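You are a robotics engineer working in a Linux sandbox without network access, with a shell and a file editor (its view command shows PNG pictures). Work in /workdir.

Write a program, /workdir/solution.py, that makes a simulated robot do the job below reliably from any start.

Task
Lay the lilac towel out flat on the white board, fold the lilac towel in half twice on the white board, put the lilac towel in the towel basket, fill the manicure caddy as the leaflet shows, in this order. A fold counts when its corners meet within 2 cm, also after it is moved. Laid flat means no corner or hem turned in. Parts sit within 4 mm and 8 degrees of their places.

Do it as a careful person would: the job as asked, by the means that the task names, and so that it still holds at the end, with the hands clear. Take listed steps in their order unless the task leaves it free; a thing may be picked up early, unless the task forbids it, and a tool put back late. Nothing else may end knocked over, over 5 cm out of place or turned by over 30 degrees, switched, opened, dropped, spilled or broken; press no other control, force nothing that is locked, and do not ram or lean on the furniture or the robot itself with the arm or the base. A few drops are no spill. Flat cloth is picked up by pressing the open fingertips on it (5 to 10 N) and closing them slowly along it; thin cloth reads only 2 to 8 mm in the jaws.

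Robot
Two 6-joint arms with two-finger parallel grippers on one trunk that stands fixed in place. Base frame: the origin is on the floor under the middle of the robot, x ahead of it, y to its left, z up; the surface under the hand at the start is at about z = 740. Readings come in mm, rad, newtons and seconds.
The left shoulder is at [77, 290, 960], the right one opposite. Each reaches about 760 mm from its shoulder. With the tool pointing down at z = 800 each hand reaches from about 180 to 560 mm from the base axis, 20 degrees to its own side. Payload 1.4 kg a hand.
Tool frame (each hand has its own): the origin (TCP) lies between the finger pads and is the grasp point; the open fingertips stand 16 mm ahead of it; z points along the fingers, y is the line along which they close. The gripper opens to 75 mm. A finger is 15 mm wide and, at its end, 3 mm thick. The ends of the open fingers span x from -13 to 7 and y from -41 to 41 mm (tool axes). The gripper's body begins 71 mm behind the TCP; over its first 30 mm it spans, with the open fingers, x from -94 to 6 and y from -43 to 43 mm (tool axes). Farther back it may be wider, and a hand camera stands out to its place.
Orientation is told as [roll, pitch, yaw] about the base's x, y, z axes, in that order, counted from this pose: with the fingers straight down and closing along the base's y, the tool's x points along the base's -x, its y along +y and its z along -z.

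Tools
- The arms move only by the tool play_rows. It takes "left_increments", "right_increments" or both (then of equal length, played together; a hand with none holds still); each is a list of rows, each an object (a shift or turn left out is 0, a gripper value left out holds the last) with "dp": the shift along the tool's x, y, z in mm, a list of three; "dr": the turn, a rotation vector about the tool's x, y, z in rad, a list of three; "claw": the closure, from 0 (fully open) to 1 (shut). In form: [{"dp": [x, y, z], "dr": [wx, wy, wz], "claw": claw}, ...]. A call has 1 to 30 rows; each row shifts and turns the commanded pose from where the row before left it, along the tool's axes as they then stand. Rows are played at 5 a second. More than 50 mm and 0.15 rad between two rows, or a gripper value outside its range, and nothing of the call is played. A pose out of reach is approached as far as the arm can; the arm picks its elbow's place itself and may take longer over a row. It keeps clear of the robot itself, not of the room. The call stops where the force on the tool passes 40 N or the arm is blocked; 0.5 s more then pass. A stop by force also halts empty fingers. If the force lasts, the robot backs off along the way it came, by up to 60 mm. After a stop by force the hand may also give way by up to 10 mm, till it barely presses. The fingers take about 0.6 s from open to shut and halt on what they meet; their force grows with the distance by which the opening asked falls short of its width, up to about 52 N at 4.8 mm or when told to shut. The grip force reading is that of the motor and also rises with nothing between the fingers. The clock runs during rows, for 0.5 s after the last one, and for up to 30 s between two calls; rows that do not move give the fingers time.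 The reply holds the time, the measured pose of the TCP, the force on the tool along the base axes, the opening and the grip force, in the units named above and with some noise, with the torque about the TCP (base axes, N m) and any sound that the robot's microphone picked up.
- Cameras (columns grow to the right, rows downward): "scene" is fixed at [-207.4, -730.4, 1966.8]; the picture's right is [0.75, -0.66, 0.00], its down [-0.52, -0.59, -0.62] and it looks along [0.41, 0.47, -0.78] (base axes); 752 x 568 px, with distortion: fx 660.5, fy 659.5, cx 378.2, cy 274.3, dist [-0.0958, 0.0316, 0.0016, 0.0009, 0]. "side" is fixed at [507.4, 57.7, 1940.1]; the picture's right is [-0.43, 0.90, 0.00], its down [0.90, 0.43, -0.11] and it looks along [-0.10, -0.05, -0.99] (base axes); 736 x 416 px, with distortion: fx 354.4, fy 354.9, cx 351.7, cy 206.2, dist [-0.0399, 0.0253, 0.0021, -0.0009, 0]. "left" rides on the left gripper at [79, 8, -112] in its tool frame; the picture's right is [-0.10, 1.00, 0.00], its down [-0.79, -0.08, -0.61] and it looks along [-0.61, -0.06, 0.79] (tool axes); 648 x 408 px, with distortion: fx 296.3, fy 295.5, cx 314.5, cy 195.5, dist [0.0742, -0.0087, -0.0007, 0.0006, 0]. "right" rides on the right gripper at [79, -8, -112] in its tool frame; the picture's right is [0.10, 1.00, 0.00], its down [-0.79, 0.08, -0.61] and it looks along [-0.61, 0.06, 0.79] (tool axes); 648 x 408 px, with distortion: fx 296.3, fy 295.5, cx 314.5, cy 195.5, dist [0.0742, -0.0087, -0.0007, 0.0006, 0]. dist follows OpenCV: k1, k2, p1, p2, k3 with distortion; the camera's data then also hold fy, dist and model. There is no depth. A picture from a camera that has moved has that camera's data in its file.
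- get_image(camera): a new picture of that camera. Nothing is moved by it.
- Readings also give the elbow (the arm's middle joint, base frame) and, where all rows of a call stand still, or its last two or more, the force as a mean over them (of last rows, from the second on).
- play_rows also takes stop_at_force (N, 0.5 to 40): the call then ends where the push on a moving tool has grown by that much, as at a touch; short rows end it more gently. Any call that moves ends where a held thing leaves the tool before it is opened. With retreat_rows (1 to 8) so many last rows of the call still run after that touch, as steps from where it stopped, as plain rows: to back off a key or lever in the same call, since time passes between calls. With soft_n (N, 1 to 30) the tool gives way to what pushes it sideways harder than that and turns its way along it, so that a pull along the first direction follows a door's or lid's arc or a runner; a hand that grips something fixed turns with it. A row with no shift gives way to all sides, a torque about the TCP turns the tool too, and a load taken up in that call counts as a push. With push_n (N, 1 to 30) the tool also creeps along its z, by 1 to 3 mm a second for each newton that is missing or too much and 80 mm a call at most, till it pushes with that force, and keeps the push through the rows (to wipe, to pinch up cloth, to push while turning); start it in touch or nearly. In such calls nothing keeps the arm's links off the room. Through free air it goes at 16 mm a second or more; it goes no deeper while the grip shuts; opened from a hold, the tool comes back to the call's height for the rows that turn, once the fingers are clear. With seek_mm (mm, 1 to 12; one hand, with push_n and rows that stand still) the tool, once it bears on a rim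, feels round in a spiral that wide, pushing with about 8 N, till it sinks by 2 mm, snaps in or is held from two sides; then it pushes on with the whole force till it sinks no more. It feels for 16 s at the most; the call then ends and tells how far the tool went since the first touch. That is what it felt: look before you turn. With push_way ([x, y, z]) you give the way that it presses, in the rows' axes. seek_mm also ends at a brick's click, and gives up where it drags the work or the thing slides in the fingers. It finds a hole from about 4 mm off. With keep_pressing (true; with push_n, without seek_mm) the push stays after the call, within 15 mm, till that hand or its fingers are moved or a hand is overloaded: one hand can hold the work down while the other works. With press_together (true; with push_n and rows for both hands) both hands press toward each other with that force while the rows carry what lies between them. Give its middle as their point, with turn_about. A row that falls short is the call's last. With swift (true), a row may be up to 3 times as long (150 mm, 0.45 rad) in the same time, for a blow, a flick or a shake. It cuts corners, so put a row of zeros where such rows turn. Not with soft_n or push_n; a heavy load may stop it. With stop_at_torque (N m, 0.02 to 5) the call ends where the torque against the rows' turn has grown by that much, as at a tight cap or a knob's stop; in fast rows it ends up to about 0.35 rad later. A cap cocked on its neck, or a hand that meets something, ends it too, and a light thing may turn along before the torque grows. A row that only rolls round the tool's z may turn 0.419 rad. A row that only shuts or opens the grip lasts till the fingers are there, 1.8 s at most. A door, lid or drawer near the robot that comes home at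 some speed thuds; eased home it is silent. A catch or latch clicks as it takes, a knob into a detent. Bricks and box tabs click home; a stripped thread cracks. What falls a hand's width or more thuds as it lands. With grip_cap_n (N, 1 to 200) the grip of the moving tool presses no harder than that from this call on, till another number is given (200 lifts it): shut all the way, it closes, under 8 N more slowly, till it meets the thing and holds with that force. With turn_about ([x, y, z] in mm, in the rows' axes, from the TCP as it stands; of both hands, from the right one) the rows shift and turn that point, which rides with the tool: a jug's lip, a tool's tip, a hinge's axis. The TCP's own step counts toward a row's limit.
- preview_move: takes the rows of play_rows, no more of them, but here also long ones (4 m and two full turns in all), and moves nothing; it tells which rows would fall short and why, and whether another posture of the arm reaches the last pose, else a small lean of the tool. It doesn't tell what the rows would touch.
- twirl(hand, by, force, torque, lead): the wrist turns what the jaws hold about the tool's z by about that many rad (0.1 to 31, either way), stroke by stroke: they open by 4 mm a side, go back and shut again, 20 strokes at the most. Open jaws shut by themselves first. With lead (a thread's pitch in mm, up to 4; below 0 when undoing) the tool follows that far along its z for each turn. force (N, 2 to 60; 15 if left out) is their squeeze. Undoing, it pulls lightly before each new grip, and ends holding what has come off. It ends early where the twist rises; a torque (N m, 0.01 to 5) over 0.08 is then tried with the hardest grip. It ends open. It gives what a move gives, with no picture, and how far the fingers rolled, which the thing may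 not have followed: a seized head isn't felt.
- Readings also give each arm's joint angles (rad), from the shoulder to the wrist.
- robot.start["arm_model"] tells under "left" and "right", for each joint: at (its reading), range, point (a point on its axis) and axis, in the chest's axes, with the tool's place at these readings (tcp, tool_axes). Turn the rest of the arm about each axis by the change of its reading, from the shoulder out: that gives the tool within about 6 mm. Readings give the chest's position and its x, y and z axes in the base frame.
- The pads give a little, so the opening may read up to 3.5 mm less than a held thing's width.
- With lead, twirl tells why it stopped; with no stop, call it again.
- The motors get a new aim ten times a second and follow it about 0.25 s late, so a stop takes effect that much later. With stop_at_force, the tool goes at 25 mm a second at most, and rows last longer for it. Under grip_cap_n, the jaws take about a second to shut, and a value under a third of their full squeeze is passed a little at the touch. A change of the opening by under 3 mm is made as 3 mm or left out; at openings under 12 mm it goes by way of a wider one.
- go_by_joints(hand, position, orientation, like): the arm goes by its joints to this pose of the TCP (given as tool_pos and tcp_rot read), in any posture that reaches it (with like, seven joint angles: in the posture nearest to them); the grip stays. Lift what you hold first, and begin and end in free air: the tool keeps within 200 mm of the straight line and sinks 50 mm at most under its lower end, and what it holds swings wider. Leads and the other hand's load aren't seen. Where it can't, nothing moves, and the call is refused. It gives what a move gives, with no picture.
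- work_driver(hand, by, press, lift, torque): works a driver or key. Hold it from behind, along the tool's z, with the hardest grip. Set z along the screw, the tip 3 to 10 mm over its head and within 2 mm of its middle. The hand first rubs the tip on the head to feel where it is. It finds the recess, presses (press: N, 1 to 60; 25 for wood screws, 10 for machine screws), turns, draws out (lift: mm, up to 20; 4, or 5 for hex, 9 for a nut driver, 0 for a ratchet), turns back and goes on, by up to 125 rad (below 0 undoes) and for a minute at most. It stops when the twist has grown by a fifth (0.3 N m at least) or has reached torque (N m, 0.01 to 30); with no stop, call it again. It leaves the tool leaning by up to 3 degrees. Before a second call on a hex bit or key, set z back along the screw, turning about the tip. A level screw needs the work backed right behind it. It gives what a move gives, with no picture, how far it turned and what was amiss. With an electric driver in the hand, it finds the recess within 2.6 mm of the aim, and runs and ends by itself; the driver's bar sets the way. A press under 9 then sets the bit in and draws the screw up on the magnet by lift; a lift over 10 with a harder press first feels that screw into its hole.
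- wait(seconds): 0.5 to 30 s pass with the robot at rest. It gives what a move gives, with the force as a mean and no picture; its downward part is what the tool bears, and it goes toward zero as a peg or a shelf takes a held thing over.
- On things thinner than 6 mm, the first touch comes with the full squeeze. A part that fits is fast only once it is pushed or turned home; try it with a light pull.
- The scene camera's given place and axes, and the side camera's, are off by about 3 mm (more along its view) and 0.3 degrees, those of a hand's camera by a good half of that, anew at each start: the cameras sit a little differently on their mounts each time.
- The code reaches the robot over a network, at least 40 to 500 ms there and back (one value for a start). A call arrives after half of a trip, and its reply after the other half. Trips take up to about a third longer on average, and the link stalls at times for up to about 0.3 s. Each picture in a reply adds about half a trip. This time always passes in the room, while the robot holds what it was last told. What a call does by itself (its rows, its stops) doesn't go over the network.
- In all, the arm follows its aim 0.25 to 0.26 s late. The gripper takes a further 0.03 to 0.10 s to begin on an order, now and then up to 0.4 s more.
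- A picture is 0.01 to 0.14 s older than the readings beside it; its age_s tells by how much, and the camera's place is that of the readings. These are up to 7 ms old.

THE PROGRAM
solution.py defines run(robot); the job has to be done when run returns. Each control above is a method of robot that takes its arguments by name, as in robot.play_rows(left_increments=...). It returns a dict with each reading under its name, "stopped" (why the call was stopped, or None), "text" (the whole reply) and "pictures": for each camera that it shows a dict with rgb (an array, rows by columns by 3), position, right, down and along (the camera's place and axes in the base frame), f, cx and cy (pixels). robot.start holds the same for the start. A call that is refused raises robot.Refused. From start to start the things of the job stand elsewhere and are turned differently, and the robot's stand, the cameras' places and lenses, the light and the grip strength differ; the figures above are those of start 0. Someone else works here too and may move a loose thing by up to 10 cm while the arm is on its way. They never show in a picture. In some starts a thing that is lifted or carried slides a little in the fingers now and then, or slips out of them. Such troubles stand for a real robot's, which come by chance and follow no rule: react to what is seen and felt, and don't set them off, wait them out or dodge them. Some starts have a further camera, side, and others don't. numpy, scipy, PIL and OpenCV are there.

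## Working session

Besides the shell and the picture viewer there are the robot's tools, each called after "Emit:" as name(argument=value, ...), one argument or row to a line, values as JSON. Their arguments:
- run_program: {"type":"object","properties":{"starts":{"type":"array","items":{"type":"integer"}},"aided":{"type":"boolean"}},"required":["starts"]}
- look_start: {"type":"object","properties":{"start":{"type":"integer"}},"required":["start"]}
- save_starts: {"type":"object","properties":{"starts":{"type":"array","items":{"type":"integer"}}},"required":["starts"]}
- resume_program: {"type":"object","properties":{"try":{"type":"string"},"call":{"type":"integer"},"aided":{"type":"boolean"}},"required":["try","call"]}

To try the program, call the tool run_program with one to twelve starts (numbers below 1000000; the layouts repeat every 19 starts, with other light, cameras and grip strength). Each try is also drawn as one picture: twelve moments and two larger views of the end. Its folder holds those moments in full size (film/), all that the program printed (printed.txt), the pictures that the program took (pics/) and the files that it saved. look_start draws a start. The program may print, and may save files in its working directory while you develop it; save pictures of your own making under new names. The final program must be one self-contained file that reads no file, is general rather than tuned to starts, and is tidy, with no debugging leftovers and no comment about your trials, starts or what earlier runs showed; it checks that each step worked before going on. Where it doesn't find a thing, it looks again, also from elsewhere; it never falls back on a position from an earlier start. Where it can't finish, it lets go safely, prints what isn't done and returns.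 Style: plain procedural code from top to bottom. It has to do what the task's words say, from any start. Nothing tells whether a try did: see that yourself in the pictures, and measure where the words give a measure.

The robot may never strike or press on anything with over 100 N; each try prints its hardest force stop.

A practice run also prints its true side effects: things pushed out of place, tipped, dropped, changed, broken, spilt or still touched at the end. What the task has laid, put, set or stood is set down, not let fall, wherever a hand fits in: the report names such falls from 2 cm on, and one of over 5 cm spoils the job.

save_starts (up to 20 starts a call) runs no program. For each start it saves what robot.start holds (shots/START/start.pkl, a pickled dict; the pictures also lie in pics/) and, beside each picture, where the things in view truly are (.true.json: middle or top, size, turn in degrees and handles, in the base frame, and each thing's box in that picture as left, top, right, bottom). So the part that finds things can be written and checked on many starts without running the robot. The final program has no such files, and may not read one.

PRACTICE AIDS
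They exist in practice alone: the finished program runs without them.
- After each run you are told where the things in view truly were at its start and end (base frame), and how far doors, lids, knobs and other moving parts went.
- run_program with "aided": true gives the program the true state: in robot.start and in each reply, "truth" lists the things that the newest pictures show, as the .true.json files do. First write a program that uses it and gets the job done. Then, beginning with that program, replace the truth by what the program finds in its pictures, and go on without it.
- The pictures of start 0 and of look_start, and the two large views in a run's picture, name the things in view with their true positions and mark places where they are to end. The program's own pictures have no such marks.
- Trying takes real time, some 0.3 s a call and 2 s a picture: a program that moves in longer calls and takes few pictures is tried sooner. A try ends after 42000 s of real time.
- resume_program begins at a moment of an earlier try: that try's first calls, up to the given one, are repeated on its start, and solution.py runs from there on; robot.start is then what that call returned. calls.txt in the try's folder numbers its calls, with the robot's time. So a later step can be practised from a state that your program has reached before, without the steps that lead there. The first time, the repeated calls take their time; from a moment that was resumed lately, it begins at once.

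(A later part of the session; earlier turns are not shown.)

View /workdir/v/m1.png

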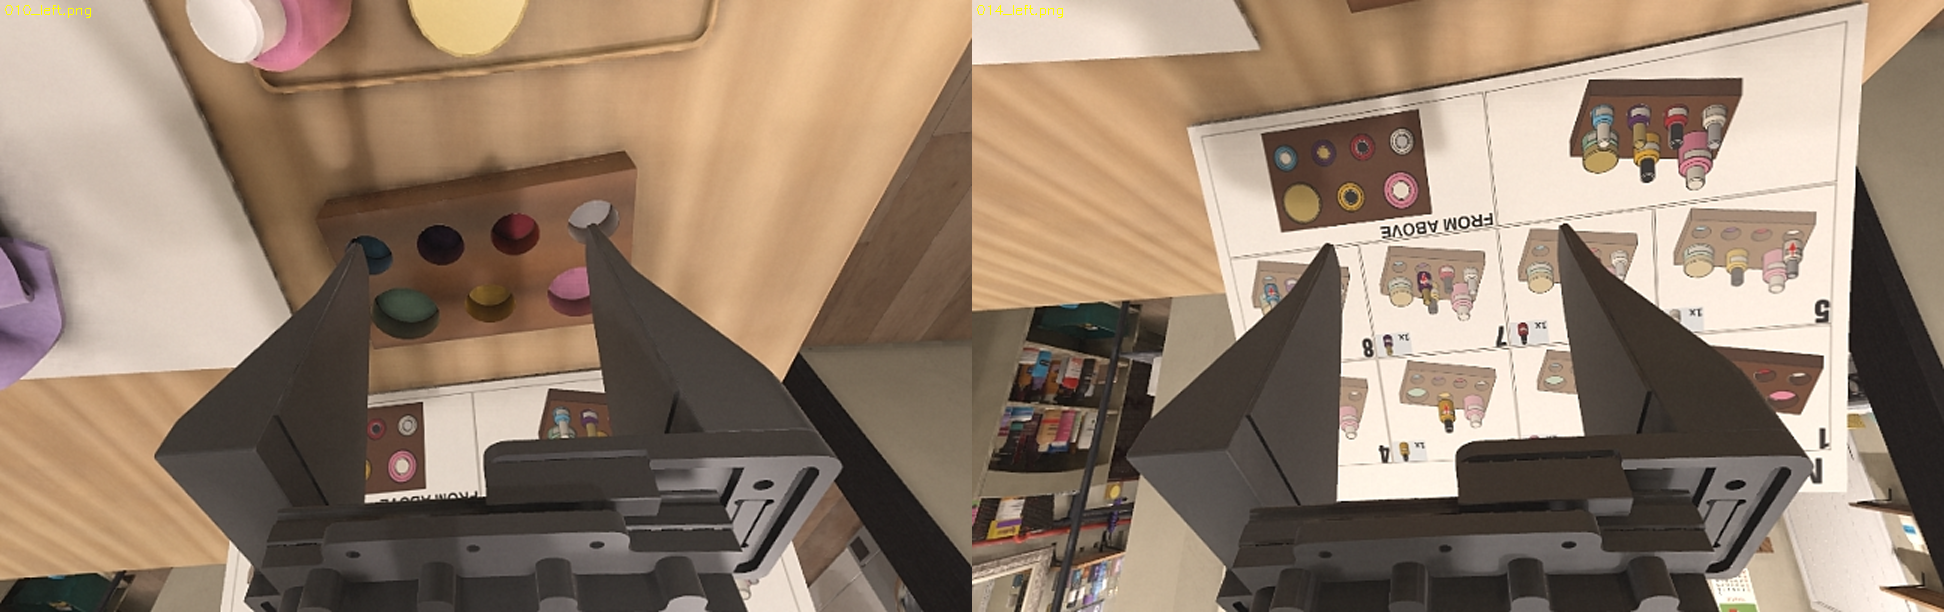

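```bash
cd /workdir; ls; ls src dev runs | head -120; wc -l src/*.py dev/*.py
```

```text
__pycache__
dev
pics
runs
shots
solution.py
src
start0
v
dev:
__pycache__
build.py
cam.py
core.py
drag.py
e1.py
e2.py
e3.py
e4.py
exp.py
fake.py
kin.py
load.py
mk.sh
mont.py
rig.py
states.py
summ.py
t1.py
t10.py
t11.py
t12.py
t13.py
t14.py
t15.py
t16.py
t17.py
t2.py
t3.py
t4.py
t5.py
t6.py
t7.py
t8.py
t9.py

runs:
002_start0
003_start0
004_start0
004_start2
004_start5
005_start0
005_start1
005_start10
005_start11
005_start2
005_start3
005_start4
005_start5
005_start6
005_start7
005_start8
005_start9
006_start0
006_start12
006_start13
006_start14
006_start15
006_start16
006_start17
006_start18
006_start3
006_start6
006_start8
006_start9
007_start14
008_start14
009_start14
010_start14

src:
10_head.py
20_kin.py
30_cam.py
40_move.py
50_outline.py
90_run.py
    26 src/10_head.py
   110 src/20_kin.py
   288 src/30_cam.py
   264 src/40_move.py
    94 src/50_outline.py
    15 src/90_run.py
     8 dev/build.py
    41 dev/cam.py
   797 dev/core.py
    23 dev/drag.py
    53 dev/e1.py
   131 dev/e2.py
    77 dev/e3.py
   102 dev/e4.py
    32 dev/exp.py
    48 dev/fake.py
    35 dev/kin.py
    34 dev/load.py
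    14 dev/mont.py
   105 dev/rig.py
    12 dev/states.py
    14 dev/summ.py
    14 dev/t1.py
    19 dev/t10.py
    12 dev/t11.py
    24 dev/t12.py
     9 dev/t13.py
    32 dev/t14.py
    17 dev/t15.py
    29 dev/t16.py
    11 dev/t17.py
     5 dev/t2.py
    48 dev/t3.py
    27 dev/t4.py
    20 dev/t5.py
    21 dev/t6.py
     8 dev/t7.py
    29 dev/t8.py
     6 dev/t9.py
  2654 total
```

```bash
cd /workdir; cat src/10_head.py src/20_kin.py src/30_cam.py
```

```text
"""Flatten, fold and put away the lilac towel, then fill the manicure caddy.

Lengths are in mm, angles in rad, places in the base frame. The hand cameras do the seeing. The white
board and the caddy have known shapes, so every picture of them also corrects the arms' readings.
"""
from types import SimpleNamespace

import cv2
import numpy as np
from scipy import ndimage
from scipy.spatial.transform import Rotation

HANDS = ("left", "right")
SIDE = {"left": 1.0, "right": -1.0}
OTHER = {"left": "right", "right": "left"}
UP = np.array([0.0, 0.0, 1.0])

TABLE_Z = 740.0
BOARD_Z = 745.0
BOARD_SIZE = np.array([360.0, 440.0])


class GiveUp(Exception):
    """A step cannot be finished."""


# ---------------------------------------------------------------- geometry and the arms' kinematics

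UPPER_ARM, FOREARM, FOREARM_BEND, WRIST_LINK = 264.0, 252.2, 0.2397, 74.0
TOOL_OFFSET = np.array([44.0, 0.0, 166.3])
JOINT_LOW = np.array([-2.5, -1.0, 0.50, -1.45, -1.45, -1.98])
JOINT_HIGH = np.array([2.5, 2.0, 2.90, 1.48, 1.45, 1.98])
JOINT_STIFFNESS = np.array([80.0, 80.0, 80.0, 10.0, 10.0, 10.0])
JOINT_DRAG = np.radians([0.2, 0.85, 0.5, 0.6, 0.4, 0.3])
FINGERTIP = np.array([4.0, 0.0, 16.0])


def unit(v):
    v = np.asarray(v, float)
    return v / (np.linalg.norm(v, axis=-1, keepdims=True) + 1e-12)


def norm(v):
    return np.linalg.norm(v, axis=-1)


def wrap(angle):
    return (angle + np.pi) % (2 * np.pi) - np.pi


def heading(angle):
    return np.stack([np.cos(angle), np.sin(angle)], -1)


def bearing(v):
    return np.arctan2(v[..., 1], v[..., 0])


def at_height(xy, z):
    xy = np.asarray(xy, float)[..., :2]
    return np.concatenate([xy, np.broadcast_to(np.asarray(z, float), xy.shape[:-1])[..., None]], -1)


def turn(axis, angle):
    """Rotation matrices about the x, y or z axis (0, 1, 2)."""
    angle = np.asarray(angle, float)
    i, j = (axis + 1) % 3, (axis + 2) % 3
    m = np.zeros(angle.shape + (3, 3))
    m[..., axis, axis] = 1
    m[..., i, i] = m[..., j, j] = np.cos(angle)
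    m[..., j, i] = np.sin(angle)
    m[..., i, j] = -m[..., j, i]
    return m


def rot_of(vector):
    return cv2.Rodrigues(np.asarray(vector, float))[0]


def vec_of(matrix):
    return Rotation.from_matrix(matrix).as_rotvec()


def tool_axes(yaw, pitch):
    """Fingers down and closing level, leaning forward by pitch, facing the way yaw."""
    return turn(2, yaw) @ turn(1, np.pi - np.asarray(pitch, float))


def arm_base(hand):
    return np.array([60.0, 300.0 * SIDE[hand], 960.0])


def azimuth(hand, place):
    return bearing(np.asarray(place)[..., :2] - arm_base(hand)[:2])


def chain(hand, q):
    """The tool's place and axes, and a point on and the direction of each joint's axis."""
    plane = turn(2, q[0])
    tilt = np.cumsum(q[1:4])
    shoulder = arm_base(hand) + 20.0 * plane[:, 0]
    elbow = shoulder + UPPER_ARM * plane @ turn(1, tilt[0])[:, 2]
    wrist = elbow + FOREARM * plane @ turn(1, tilt[1] - FOREARM_BEND)[:, 2]
    link = plane @ turn(1, tilt[2])
    cross = wrist + WRIST_LINK * link[:, 2]
    axes = link @ turn(0, q[4]) @ turn(2, q[5])
    points = np.array([arm_base(hand), shoulder, elbow, wrist, cross, cross])
    ways = np.array([UP, plane[:, 1], plane[:, 1], plane[:, 1], link[:, 0], axes[:, 2]])
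    return cross + axes @ TOOL_OFFSET, axes, points, ways


def joints_for(hand, place, axes):
    """Joint angles for tool poses; a pose that is too far gives a straight elbow."""
    cross = place - axes @ TOOL_OFFSET - arm_base(hand)
    swing = bearing(cross)
    m = turn(2, -swing) @ axes
    tilt = np.arctan2(m[..., 0, 2], m[..., 2, 2]) % (2 * np.pi)
    out = norm(cross[..., :2]) - 20.0 - WRIST_LINK * np.sin(tilt)
    high = cross[..., 2] - WRIST_LINK * np.cos(tilt)
    bend = np.arccos(np.clip((out ** 2 + high ** 2 - UPPER_ARM ** 2 - FOREARM ** 2) / (2 * UPPER_ARM * FOREARM), -1, 1))
    shoulder = np.arctan2(out, high) - np.arctan2(FOREARM * np.sin(bend), UPPER_ARM + FOREARM * np.cos(bend))
    elbow = bend + FOREARM_BEND
    return np.stack([swing, shoulder, elbow, tilt - shoulder - elbow, -np.arcsin(np.clip(m[..., 1, 2], -1, 1)),
                     np.arctan2(m[..., 1, 0], m[..., 1, 1])], -1)


def joint_room(q):
    """How far the joints are from their ends; below zero is out of reach."""
    return np.minimum(q - JOINT_LOW, JOINT_HIGH - q).min(-1)


def read_pose(reply, hand):
    axes = Rotation.from_euler("xyz", reply[hand + "_tcp_rot"]).as_matrix() @ tool_axes(0.0, 0.0)
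    return np.array(reply[hand + "_tool_pos"], float), axes


# ---------------------------------------------------------------- cameras and self-calibration
#
# One Kalman filter holds, for each arm, joint offsets (6), sag of shoulder and elbow (2), a shift of
# its foot (3), the camera's seat (6) and the play that the joints have at present (6), and then
# x, y and yaw of the board and of the caddy.

ARM_SIGMA = np.r_[np.radians([0.7, 1.5, 1.5, 2.5, 1.5, 1.2, 0.5, 0.5]), 7.0, 3.0, 3.0,
                  [1.2] * 3, [0.003] * 3, np.radians([0.15, 0.15, 0.2, 0.3, 0.3, 0.3])]
SLOT = {"left": slice(0, 23), "right": slice(23, 46), "board": slice(46, 49), "caddy": slice(49, 52)}
FINGER_PARTS = (np.array([[8, -1, 17], [-8, -1, 17], [8, 3, 17], [8, 8, -15], [-32, -1, -12], [8, -1, -15]], float),
                np.array([[8, 8, -15], [-32, -1, -12], [8, -1, -15], [7, 27, -52], [7, 28, -70], [-50, -1, -36],
                          [-50, -1, -70], [-50, 28, -70]], float))
PALM = np.array([[x, y, z] for x in (-20, 8) for y in (-45, 45) for z in (-59, -100)], float)


def true_joints(st, hand, q, belief=None):
    x = (st.belief if belief is None else belief)[SLOT[hand]]
    forearm = np.sin(q[1] + q[2] - FOREARM_BEND)
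    sag = np.array([0, x[6] * (np.sin(q[1]) + forearm - 1.5), x[7] * (forearm - 0.9), 0, 0, 0])
    return q + x[:6] + sag + x[17:] * np.exp(-norm(q - st.seen_at[hand]) / 0.8)


def true_pose(st, hand, q, belief=None):
    place, axes = chain(hand, true_joints(st, hand, q, belief))[:2]
    return place + (st.belief if belief is None else belief)[SLOT[hand]][8:11], axes


def joints_to_read(st, hand, place, axes):
    """The joint readings at which the tool truly has this pose."""
    q = joints_for(hand, place - st.belief[SLOT[hand]][8:11], axes)
    middle = q.reshape(-1, 6).mean(0)
    return q - (true_joints(st, hand, middle) - middle)


def seat_camera(st, view, belief=None):
    """The view with its camera where the calibration puts it."""
    x = (st.belief if belief is None else belief)[SLOT[view.name]]
    place, axes = true_pose(st, view.name, view.q, belief)
    own = st.camera[view.name]
    return SimpleNamespace(**{**vars(view), "place": place + axes @ (own.place + x[11:14]), "tool": place,
                              "tool_axes": axes, "axes": axes @ rot_of(x[14:17]) @ own.axes})


def raw_view(name, picture):
    u, _, vt = np.linalg.svd(np.array([picture["right"], picture["down"], picture["along"]], float).T)
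    lens = np.array([[picture["f"], 0, picture["cx"]], [0, picture.get("fy", picture["f"]), picture["cy"]], [0, 0, 1.0]])
    return SimpleNamespace(name=name, rgb=np.asarray(picture["rgb"]), place=np.array(picture["position"], float),
                           axes=u @ vt, lens=lens, dist=np.array(picture.get("dist", np.zeros(5)), float))


def finger_mask(st, hand, width):
    """The part of a hand's picture that its own gripper leaves free."""
    own = st.camera[hand]
    free = np.ones(own.rgb.shape[:2], np.uint8)
    for part in [PALM] + [(part + [0, width / 2, 0]) * [1, side, 1] for part in FINGER_PARTS for side in (-1, 1)]:
        cv2.fillConvexPoly(free, cv2.convexHull(np.int32(project(own, part))), 0)
    return cv2.erode(free, np.ones((7, 7), np.uint8))


def hide_arm(st, view, hand):
    """Leave out of a view what this arm covers."""
    place, axes = pose_now(st, hand)
    joints = chain(hand, joints_now(st, hand))[2]
    centres, radii = balls(place, axes, st.reply[hand + "_grip_width"])
    centres = np.concatenate([centres] + [np.linspace(joints[i], joints[i + 1], 9) for i in (1, 2, 3)])
    radii = np.r_[radii + 10, np.full(27, 60.0)]
    depths = (centres - view.place) @ view.axes[:, 2]
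    for pixel, depth, radius in zip(project(view, centres), depths, radii):
        if depth > radius:
            cv2.circle(view.free, (int(pixel[0]), int(pixel[1])), int(1.15 * view.lens[0, 0] * radius / depth), 0, -1)


def make_view(st, name, picture):
    view = raw_view(name, picture)
    view.soft = cv2.GaussianBlur(view.rgb.astype(np.float32), (0, 0), 0.7) + 3.0
    view.free = np.ones(view.rgb.shape[:2], np.uint8)
    if name in HANDS:
        axes = view.axes @ st.camera[name].axes.T
        view.q = joints_for(name, view.place - axes @ st.camera[name].place, axes)
        view.free = finger_mask(st, name, st.reply[name + "_grip_width"])
        view = seat_camera(st, view)
    for hand in HANDS:
        if hand != name:
            hide_arm(st, view, hand)
    return view


def look(st, name):
    return make_view(st, name, st.robot.get_image(camera=name)["pictures"][name])


def project(view, points):
    local = (np.asarray(points, float) - view.place) @ view.axes
    depth = np.maximum(local[..., 2], 1.0)
    x, y = local[..., 0] / depth, local[..., 1] / depth
    k1, k2, p1, p2, k3 = view.dist
    r2 = np.minimum(x * x + y * y, 2.2)
    gain = 1 + r2 * (k1 + r2 * (k2 + r2 * k3))
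    u = view.lens[0, 0] * (x * gain + 2 * p1 * x * y + p2 * (r2 + 2 * x * x)) + view.lens[0, 2]
    v = view.lens[1, 1] * (y * gain + p1 * (r2 + 2 * y * y) + 2 * p2 * x * y) + view.lens[1, 2]
    return np.clip(np.stack([u, v], -1), -5000, 5000)


def rays(view, pixels):
    pixels = np.asarray(pixels, float)
    flat = cv2.undistortPointsIter(pixels.reshape(-1, 1, 2), view.lens, view.dist, None, None, (3, 20, 1e-7))
    return (at_height(flat.reshape(-1, 2), 1.0) @ view.axes.T).reshape(pixels.shape[:-1] + (3,))


def on_level(view, pixels, z):
    way = rays(view, pixels)
    return view.place + way * ((z - view.place[2]) / way[..., 2])[..., None]


def sample(image, pixels):
    """The image's values at these pixels; zero outside the picture."""
    flat = pixels.reshape(-1, 2).astype(np.float32)
    rows = -(-len(flat) // 1024)
    grid = np.resize(flat, (rows, 1024, 2))
    values = cv2.remap(image.astype(np.float32), grid[..., 0], grid[..., 1], cv2.INTER_LINEAR)
    return values.reshape((-1,) + image.shape[2:])[:len(flat)].reshape(pixels.shape[:-1] + image.shape[2:])


def in_sight(view, pixels):
    return sample(view.free, pixels) > 0.99


def level_grid(low, high, step, z):
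    """Points on a level; the first index runs along x, the second along y."""
    x, y = np.meshgrid(np.arange(low[0], high[0], step), np.arange(low[1], high[1], step), indexing="ij")
    return np.stack([x, y, np.full_like(x, z)], -1)


def placed(pose, points):
    """Points of a thing that stands at pose (x, y, yaw), in the base frame."""
    return np.asarray(points, float) @ turn(2, pose[2]).T + [pose[0], pose[1], 0.0]


def local_to(pose, points):
    return (np.asarray(points, float)[..., :2] - pose[:2]) @ turn(2, pose[2])[:2, :2]


def pose_of(st, thing):
    return st.belief[SLOT[thing]].copy()


def set_pose(st, thing, pose, spread):
    """Take a thing's pose as newly found, to within spread."""
    slot = SLOT[thing]
    st.belief[slot] = pose
    st.doubt[slot, :] = st.doubt[:, slot] = 0
    st.doubt[slot, slot] = np.diag(np.array([spread, spread, spread / 200]) ** 2)


def loosen(st, thing, spread):
    st.doubt[SLOT[thing], SLOT[thing]] += np.diag(np.array([spread, spread, spread / 200]) ** 2)


def register(st, view, thing, find_edges, reaches, least):
    """Fit the calibration and the thing's pose to its edges in a hand's picture.

    find_edges(view, pose, reach) gives points of the thing, the pixels where its edges were found within
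    reach of them, and the edges' normals. Returns the view as corrected, or None if they do not fit.
    """
    hand = view.name
    play = np.arange(SLOT[hand].stop - 6, SLOT[hand].stop)
    kept = np.ones(len(st.belief))
    kept[play] = 0.8 * np.exp(-norm(view.q - st.seen_at[hand]) / 0.8)
    prior, doubt = st.belief * kept, st.doubt * np.outer(kept, kept)
    doubt[play, play] += ARM_SIGMA[17:] ** 2 * (1 - kept[play] ** 2)
    seen_before, st.seen_at[hand] = st.seen_at[hand], view.q
    used = np.r_[SLOT[hand], SLOT[thing]]
    steps = np.r_[ARM_SIGMA, 1.0, 1.0, 0.005] * 0.01
    belief, trust = prior.copy(), np.linalg.inv(doubt)

    def pixels(guess, points):
        return project(seat_camera(st, view, guess), placed(guess[SLOT[thing]], points))

    for reach in reaches:
        points, found, normals = find_edges(seat_camera(st, view, belief), belief[SLOT[thing]], reach)
        if len(points) < least:
            st.seen_at[hand] = seen_before
            return None
        now = pixels(belief, points)
        slope = np.zeros((len(points), len(belief)))
        for index, step in zip(used, steps):
            slope[:, index] = ((pixels(belief + step * (np.arange(len(belief)) == index), points) - now) * normals).sum(1) / step
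        miss = ((found - now) * normals).sum(1)
        change = np.zeros(len(belief))
        for scale in (reach, reach / 2, reach / 4, reach / 6):
            left = miss - slope @ change
            weight = 1 / (1 + (left / max(scale, 0.6)) ** 2) ** 2 * min(1.0, 25 / len(points)) / 0.5 ** 2
            gained = trust + slope.T @ (slope * weight[:, None])
            change = np.linalg.solve(gained, slope.T @ (weight * miss) + trust @ (prior - belief))
        belief += change
    fits = np.abs(miss - slope @ change) < 1.2
    if fits.sum() < least or fits.mean() < 0.6 or (belief - prior) @ trust @ (belief - prior) > 45:
        st.seen_at[hand] = seen_before
        return None
    st.belief, st.doubt = belief, np.linalg.inv(gained)
    return seat_camera(st, view)


def edge_profiles(view, points, along, outward, reach):
    """Lines of pixels across a modelled edge, running outward: middles, normals, offsets and pixels."""
    middle = project(view, points)
    way = unit(project(view, points + along) - middle)
    normals = np.stack([-way[:, 1], way[:, 0]], -1)
    normals *= np.sign(((project(view, points + outward) - middle) * normals).sum(1))[:, None]
    offsets = np.arange(-reach - 3, reach + 3.1, 0.5)
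    return middle, normals, offsets, middle[:, None] + offsets[None, :, None] * normals[:, None]


def step_offset(profiles, offsets, best, span):
    """Where each profile makes its step, within the window of span samples that starts at best."""
    window = np.take_along_axis(profiles, best[:, None] + np.arange(span + 1), 1)
    share = np.clip((window - window[:, :1]) / (window[:, -1:] - window[:, :1] + 1e-9), 0, 1)
    return offsets[best + span] - 0.5 * (share.sum(1) - 0.5)


# ---------------------------------------------------------------- the white board

def warmth(colours):
    """Low on the board and the towel, high on wood."""
    return np.log((colours[..., 0] + 1e-3) / (colours[..., 2] + 1e-3))


def rectangle(size):
    return np.array([[1, 1], [-1, 1], [-1, -1], [1, -1]]) * np.asarray(size) / 2


def board_edges(view, pose, reach):
    corners = at_height(rectangle(BOARD_SIZE), BOARD_Z)
    points = np.concatenate([np.linspace(a, b, 70)[1:-1] for a, b in zip(corners, np.roll(corners, -1, 0))])
    along = np.repeat(unit(np.roll(corners, -1, 0) - corners), 68, 0) @ turn(2, pose[2]).T
    middle, normals, offsets, lines = edge_profiles(view, placed(pose, points), along, np.cross(along, UP), reach)
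    colours, free = sample(view.soft, lines), in_sight(view, lines)
    warm, blue, span = warmth(colours), colours[..., 2], 12
    rise = warm[:, span:] - warm[:, :-span]
    rise *= free[:, span:] & free[:, :-span] & (blue[:, :-span] > np.maximum(85, 1.15 * blue[:, span:]))
    rise *= (warm[:, :-span] < 0.5) & (colours[:, :-span, 1] > 0.97 * blue[:, :-span]) & (colours[:, span:, 0] > 60)
    best, good = rise.argmax(1), rise.max(1) > 0.25
    offset = step_offset(blue, offsets, best, span)
    return points[good], (middle + offset[:, None] * normals)[good], normals[good]


def best_rectangle(score, grid, size, bands, yaws):
    """The pose of a rectangle that best fits a map. bands: (from, to, weight), by distance outside its outline."""
    step = grid[1, 0, 0] - grid[0, 0, 0]
    half = int((norm(size) / 2 + 30) / step)
    offsets = level_grid([-half * step] * 2, [(half + 0.5) * step] * 2, step, 0.0)
    best = (-np.inf, None)
    for yaw in yaws:
        outside = (np.abs(local_to(np.array([0, 0, yaw]), offsets)) - np.asarray(size) / 2).max(-1)
        kernel = np.zeros(outside.shape, np.float32)
        for low, high, weight in bands:
            band = (outside >= low) & (outside < high)
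            kernel[band] = weight / band.sum()
        fit = cv2.filter2D(score.astype(np.float32), -1, kernel, borderType=cv2.BORDER_CONSTANT)
        cell = np.unravel_index(fit.argmax(), fit.shape)
        best = max(best, (fit[cell], np.r_[grid[cell][:2], yaw]), key=lambda item: item[0])
    return best


def find_board(st, views):
    """Search these views for the board; True if it is there."""
    grid = level_grid((100, -520), (900, 520), 5.0, BOARD_Z)
    votes, count = np.zeros(grid.shape[:2]), np.zeros(grid.shape[:2])
    for view in views:
        pixels = project(view, grid)
        colours, free = sample(view.soft, pixels), in_sight(view, pixels)
        warm, light = warmth(colours), colours[..., 0] > 0.45 * np.percentile(view.soft[..., 0], 97)
        vote = free * light * np.clip((0.47 - warm) / 0.08, -1, 1)
        votes, count = votes + vote, count + np.abs(vote)
    fit, pose = best_rectangle(votes / np.maximum(count, 1), grid, BOARD_SIZE, ((-35, -5, 1), (5, 30, -1)),
                               np.radians(np.arange(-90, 90, 3)))
    if fit > 0.7:
        set_pose(st, "board", pose, 10.0)
    return fit > 0.7


def look_at_board(st, hand):
    """A picture by this hand, its camera's pose corrected by the board's edges where they show."""
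    view = look(st, hand)
    view = register(st, view, "board", board_edges, (28, 12, 5, 3), 40) or view
    return view
```

```bash
cd /workdir; cat src/40_move.py
```

```text
# ---------------------------------------------------------------- room for the hands

BODY_BALLS = np.array([[85, 0, -119, 31], [45, 0, -110, 22], [-44, 0, -166, 45], [-44, 0, -120, 40]]
                      + [[x, y, -88, 24] for x in (-16, -72) for y in (-32, 0, 32)], float)
FINGER_BALLS = np.array([[-3, 1, 6, 9], [-8, 2, -10, 14], [-14, 3, -28, 20], [-8, 12, -56, 17], [-34, 12, -56, 17]], float)


def balls(place, axes, width, fingers=True):
    """Centres and radii of balls that fill the hand at these poses."""
    parts = [BODY_BALLS] + [(FINGER_BALLS + [0, width / 2, 0, 0]) * [1, side, 1, 1] for side in (-1, 1) if fingers]
    parts = np.concatenate(parts)
    return place[..., None, :] + parts[:, :3] @ np.swapaxes(axes, -1, -2), parts[:, 3]


def block(pose, size, top, rim=0.0):
    """An upright prism to keep clear of: a rectangle with a rounded rim about it."""
    return SimpleNamespace(pose=np.asarray(pose, float), size=np.asarray(size, float), top=top, rim=rim)


def gap_to(thing, centres, radii):
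    beside = norm(np.maximum(np.abs(local_to(thing.pose, centres)) - thing.size / 2, 0)) - thing.rim
    above = centres[..., 2] - thing.top
    return (np.hypot(np.maximum(beside, 0), np.maximum(above, 0)) + np.minimum(np.maximum(beside, above), 0) - radii).min(-1)


def round_the_board(st):
    """Blocks for whatever stands about the board: bottles to its left, the leaflet behind them, the basket."""
    board = pose_of(st, "board")
    far, side = BOARD_SIZE / 2
    return [block([*placed(board, [x, y, 0])[:2], board[2]], size, top)
            for x, y, size, top in ((0, side + 320, (900, 600), 838), (0, -side - 310, (900, 600), 788),
                                    (far + 230, side + 50, (400, 640), 1010))]


def clearance(place, axes, width, things):
    """The smallest gap between the hand and these things, the table and the robot's own stand."""
    centres, radii = balls(place, axes, width)
    stand = [block([0, 0, 0], (304, 900), 876), block([0, 0, 0], (0, 0), 2000, 70)]
    stand += [block([*arm_base(hand)[:2], 0], (0, 0), 1040, 70) for hand in HANDS]
    body, body_radii = balls(place, axes, width, fingers=False)
    gaps = [gap_to(thing, centres, radii) for thing in things + stand] + [(body[..., 2] - body_radii).min(-1) - BOARD_Z]
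    return np.min(gaps, 0)


def hands_apart(left, right):
    """The gap between the two hands at these poses."""
    (a, a_radii), (b, b_radii) = balls(*left, 40.0), balls(*right, 40.0)
    return (norm(a[..., :, None, :] - b[..., None, :, :]) - a_radii[:, None] - b_radii).min((-1, -2))


def reachable(st, hand, place, axes):
    return joint_room(joints_to_read(st, hand, place, axes))


# ---------------------------------------------------------------- moving the arms

def joints_now(st, hand):
    return joints_for(hand, *read_pose(st.reply, hand))


def pose_now(st, hand):
    return true_pose(st, hand, joints_now(st, hand))


def claw_for(width):
    return float(np.clip(1 - width / 75.0, 0, 1))


def play(st, aims, widths=None, **options):
    """Play aims in joint space, one a row. widths: for a hand, the openings that it takes along the way."""
    for first in range(0, len(next(iter(aims.values()))), 30):
        rows = {}
        for hand, path in aims.items():
            place, axes = chain(hand, st.aim[hand])[:2]
            rows[hand + "_increments"] = []
            for index in range(first, min(first + 30, len(path))):
                st.aim[hand] = path[index]
                new_place, new_axes = chain(hand, path[index])[:2]
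                row = {"dp": (axes.T @ (new_place - place)).tolist(), "dr": vec_of(axes.T @ new_axes).tolist()}
                if hand in (widths or {}):
                    row["claw"] = claw_for(np.broadcast_to(widths[hand], len(path))[index])
                rows[hand + "_increments"].append(row)
                place, axes = new_place, new_axes
        st.reply = st.robot.play_rows(**rows, **options)
        if st.reply["stopped"] or "out of reach" in st.reply["text"]:
            for hand in aims:
                st.aim[hand], st.adrift[hand] = joints_now(st, hand), True
            return False
    return True


def follow(st, paths, speed=45.0, widths=None, **options):
    """Move along paths in joint space, of equal length; each joint's aim leads it by its drag."""
    aims, effort = {}, 0.0
    for hand, path in paths.items():
        moves = np.diff(np.concatenate([[joints_now(st, hand)], path]), axis=0)
        led = np.clip(path + JOINT_DRAG * np.tanh(moves * len(path) / 0.01), JOINT_LOW - 0.02, JOINT_HIGH + 0.02)
        aims[hand] = np.concatenate([[st.aim[hand]], led])
        places, axes = zip(*[chain(hand, q)[:2] for q in aims[hand]])
        turns = norm(vec_of(np.swapaxes(axes[:-1], 1, 2) @ np.array(axes[1:])))
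        effort = np.maximum(effort, np.maximum(norm(np.diff(places, axis=0)) / speed, turns / 0.13))
    done = np.r_[0, np.cumsum(effort + 1e-6)]
    count = int(np.ceil(done[-1] + min(2.5, done[-1]) + 0.5))
    pace = np.minimum(np.minimum((np.arange(count) + 1) / 2, (count - np.arange(count) - 0.5) / 3.5), 1)
    marks = np.cumsum(pace) * done[-1] / pace.sum()
    return play(st, {hand: np.stack([np.interp(marks, done, joint) for joint in path.T], -1)
                     for hand, path in aims.items()}, widths, **options)


def through(st, hand, poses):
    """A path in joint space on straight lines through true poses, from where the hand is."""
    poses, shares = [pose_now(st, hand)] + list(poses), np.linspace(0, 1, 13)[1:]
    path = []
    for (start, start_axes), (end, end_axes) in zip(poses, poses[1:]):
        swing = vec_of(start_axes.T @ end_axes)
        path += [joints_to_read(st, hand, start + share * (end - start), start_axes @ rot_of(share * swing)) for share in shares]
    return np.clip(path, JOINT_LOW, JOINT_HIGH)


def go(st, poses, speed=30.0, widths=None, **options):
    """Take hands on straight lines through their lists of poses."""
    return follow(st, {hand: through(st, hand, way) for hand, way in poses.items()}, speed, widths, **options)


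def swing_to(st, goals, things, widths=None, speed=45.0):
    """Take hands to poses by their joints, by a higher way where the direct one passes too near these things."""
    paths = {}
    for hand, (place, axes) in goals.items():
        start, end = joints_now(st, hand), np.clip(joints_to_read(st, hand, place, axes), JOINT_LOW, JOINT_HIGH)
        best = (-np.inf, None)
        for rise in (0.0, 0.15, 0.3, 0.5, 0.7):
            shares = np.linspace(0, 1, 25)[1:, None]
            arch = np.minimum(1.6 * np.sin(np.pi * shares), 1) * rise * np.array([0, -1, 0.25, 0.4, 0, 0])
            path = np.clip(start + shares * (end - start) + arch, JOINT_LOW, JOINT_HIGH)
            places, turned = map(np.array, zip(*[true_pose(st, hand, q) for q in path]))
            gaps = np.minimum(clearance(places, turned, 75.0, things), places[:, 2] - 790)
            spare = min((gaps - np.minimum(25, np.linspace(gaps[0], gaps[-1], len(gaps)) - 3)).min(), 0)
            best = max(best, (spare, path), key=lambda item: item[0])
        paths[hand] = best[1]
    arrived = follow(st, paths, speed, widths)
    for hand in goals:
        if arrived and st.adrift[hand]:
            anchor(st, hand)
    return arrived


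def anchor(st, hand):
    """After a stop the commanded pose is only roughly known: set it anew."""
    place, axes = chain(hand, st.aim[hand])[:2]
    angles = Rotation.from_matrix(axes @ tool_axes(0.0, 0.0).T).as_euler("xyz")
    try:
        st.reply = st.robot.go_by_joints(hand=hand, position=place.tolist(), orientation=angles.tolist(),
                                         like=st.reply[hand + "_joint angles"])
        st.adrift[hand] = bool(st.reply["stopped"])
    except st.robot.Refused:
        pass


def settle(st, goals, within=2.0, tries=3):
    """Close in on true poses, joint by joint, against the joints' drag."""
    for _ in range(tries):
        aims = {}
        for hand, (place, axes) in goals.items():
            now, now_axes = pose_now(st, hand)
            if norm(now - place) > within or norm(vec_of(now_axes.T @ axes)) > 0.01 * within:
                q, wanted = joints_now(st, hand), joints_to_read(st, hand, place, axes)
                way = np.sign(wanted - q) * (np.abs(wanted - q) > 0.0008 * within)
                lead = np.clip(way * (st.aim[hand] - q), 0.6 * JOINT_DRAG, 1.6 * JOINT_DRAG)
                aims[hand] = np.clip(q + 0.8 * (wanted - q) + way * lead, JOINT_LOW - 0.03, JOINT_HIGH + 0.03)
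        if not aims:
            return True
        shift_aims(st, aims)
    return all(norm(pose_now(st, hand)[0] - place) <= within for hand, (place, _) in goals.items())


def shift_aims(st, aims, widths=None, rows=3):
    """Bring the aims straight to these joint angles."""
    rows = max(rows, *[int(np.abs(aim - st.aim[hand]).sum() / 0.09) + 1 for hand, aim in aims.items()])
    return play(st, {hand: np.linspace(st.aim[hand], aim, rows + 1)[1:] for hand, aim in aims.items()}, widths)


def tip_pose(tip, axes):
    return tip - axes @ FINGERTIP, axes


def tip_now(st, hand):
    place, axes = pose_now(st, hand)
    return place + axes @ FINGERTIP


def least_costly(st, hand, tip, axes, cost, things, width, room=0.05):
    """Of these axes, the least costly with which the fingertips get to tip: (cost, pose), or (inf, None)."""
    place = tip - axes @ FINGERTIP
    q = joints_to_read(st, hand, place, axes)
    cost = np.where(joint_room(q) > room, cost + np.maximum(0.85 - q[:, 2], 0), np.inf)
    fit = np.isfinite(cost)
    cost[fit] += np.where(clearance(place[fit], axes[fit], width, things) > 5, 0, np.inf)
    best = cost.argmin()
    return cost[best], (place[best], axes[best]) if np.isfinite(cost[best]) else None


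def leaning(st, hand, tip, axes, things, width=5.0):
    """The pose nearest to these axes that has the fingertips at tip, or as near to it as the arm reaches."""
    spin, lean = [grid.ravel() for grid in np.meshgrid(np.arange(-12, 13) * 0.15, np.arange(-10, 29) * 0.05)]
    facing = turn(2, azimuth(hand, tip))
    choices = facing @ turn(1, -lean) @ facing.T @ turn(2, spin) @ axes
    easy = arm_base(hand) + 400 * turn(2, azimuth(hand, pose_of(st, "board")))[:, 0]
    for share in np.linspace(0, 1, 21):
        pose = least_costly(st, hand, tip + share * (easy - tip) * [1, 1, 0], choices, np.abs(lean) + 1.5 * np.abs(spin), things, width)[1]
        if pose is not None:
            return pose
    raise GiveUp("the arm does not get there")


def pressing(hand, q, force):
    """The aim at which an arm that is held at q pushes with this force at its fingertips."""
    place, axes, points, ways = chain(hand, q)
    torques = np.cross(ways, place + axes @ FINGERTIP - points) @ force / 1000
    return q + torques / JOINT_STIFFNESS + 0.6 * JOINT_DRAG * np.tanh(torques / JOINT_STIFFNESS / JOINT_DRAG)


def set_jaws(st, widths, rows=1):
    """Open or shut the fingers, evenly over so many rows."""
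    steps = {hand: np.linspace(st.reply[hand + "_grip_width"], width, rows + 1)[1:] for hand, width in widths.items()}
    tremble = np.array([0, 0, 0, 0, 0, 1e-3]) * ((rows - 1 - np.arange(rows)) % 2)[:, None]
    play(st, {hand: st.aim[hand] + tremble for hand in widths}, steps)


def park(st, hands):
    """Hands high and to the side, out of each other's way and of the cameras'."""
    spots = {hand: (np.array([290.0, 330.0 * SIDE[hand], 990.0]), tool_axes(0.0, 0.25)) for hand in hands}
    swing_to(st, spots, round_the_board(st))


def viewpoint(st, hand, points, things, width=0.0, distance=420.0, unlike=(), slant=1.0):
    """A pose from which this hand's camera sees the points well: steeply, from about that distance."""
    random = np.random.default_rng(0)
    count, middle, own = 30000, points.mean(0), st.camera[hand]
    margin = cv2.erode(finger_mask(st, hand, width), np.ones((25, 25), np.uint8), borderValue=0)
    sight = unit(np.c_[random.normal(0, 0.6, (count, 2)), np.ones(count)])
    tried = np.c_[middle + sight * distance * random.uniform(0.7, 1.5, (count, 1)), random.uniform(-0.3, 0.9, count),
                  random.normal(0, 0.35, count), random.uniform(-1.8, 1.8, count)]
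    for spread in (1.0, 1.0, 0.5, 0.0):
        camera = tried[:, :3]
        axes = tool_axes(azimuth(hand, camera), tried[:, 3]) @ turn(0, tried[:, 4]) @ turn(2, tried[:, 5])
        place = camera - axes @ own.place
        q = joints_to_read(st, hand, place, axes)
        fit = (joint_room(q) > 0.08) & (q[:, 2] > 0.8) & (place[:, 2] > 850)
        fit[fit] = clearance(place[fit], axes[fit], width, things) > 30
        if not fit.any():
            raise GiveUp("no pose to look from")
        place, axes, camera, q, tried = place[fit], axes[fit], camera[fit], q[fit], tried[fit]
        local, away = (points - place[:, None]) @ axes, camera[:, None] - points
        seen = sample(margin, project(own, local)) * ((local - own.place) @ own.axes[:, 2] > 50)
        score = (4 * seen.mean(1) - slant * np.arccos(unit(away)[..., 2]).mean(1)
                 - np.abs(np.log(norm(away).mean(1) / distance)) - 0.1 * norm(q - joints_now(st, hand)))
        for other in unlike:
            score -= 2.0 * np.exp(-(norm(unit(camera - middle) - unit(other - middle)) / 0.4) ** 2)
        best = tried[np.argsort(-score)[:40]]
        tried = np.repeat(best, 50, 0)
        tried = np.r_[best, tried + spread * random.normal(size=tried.shape) * [30, 30, 30, 0.1, 0.1, 0.2]]
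    return place[score.argmax()], axes[score.argmax()]
```

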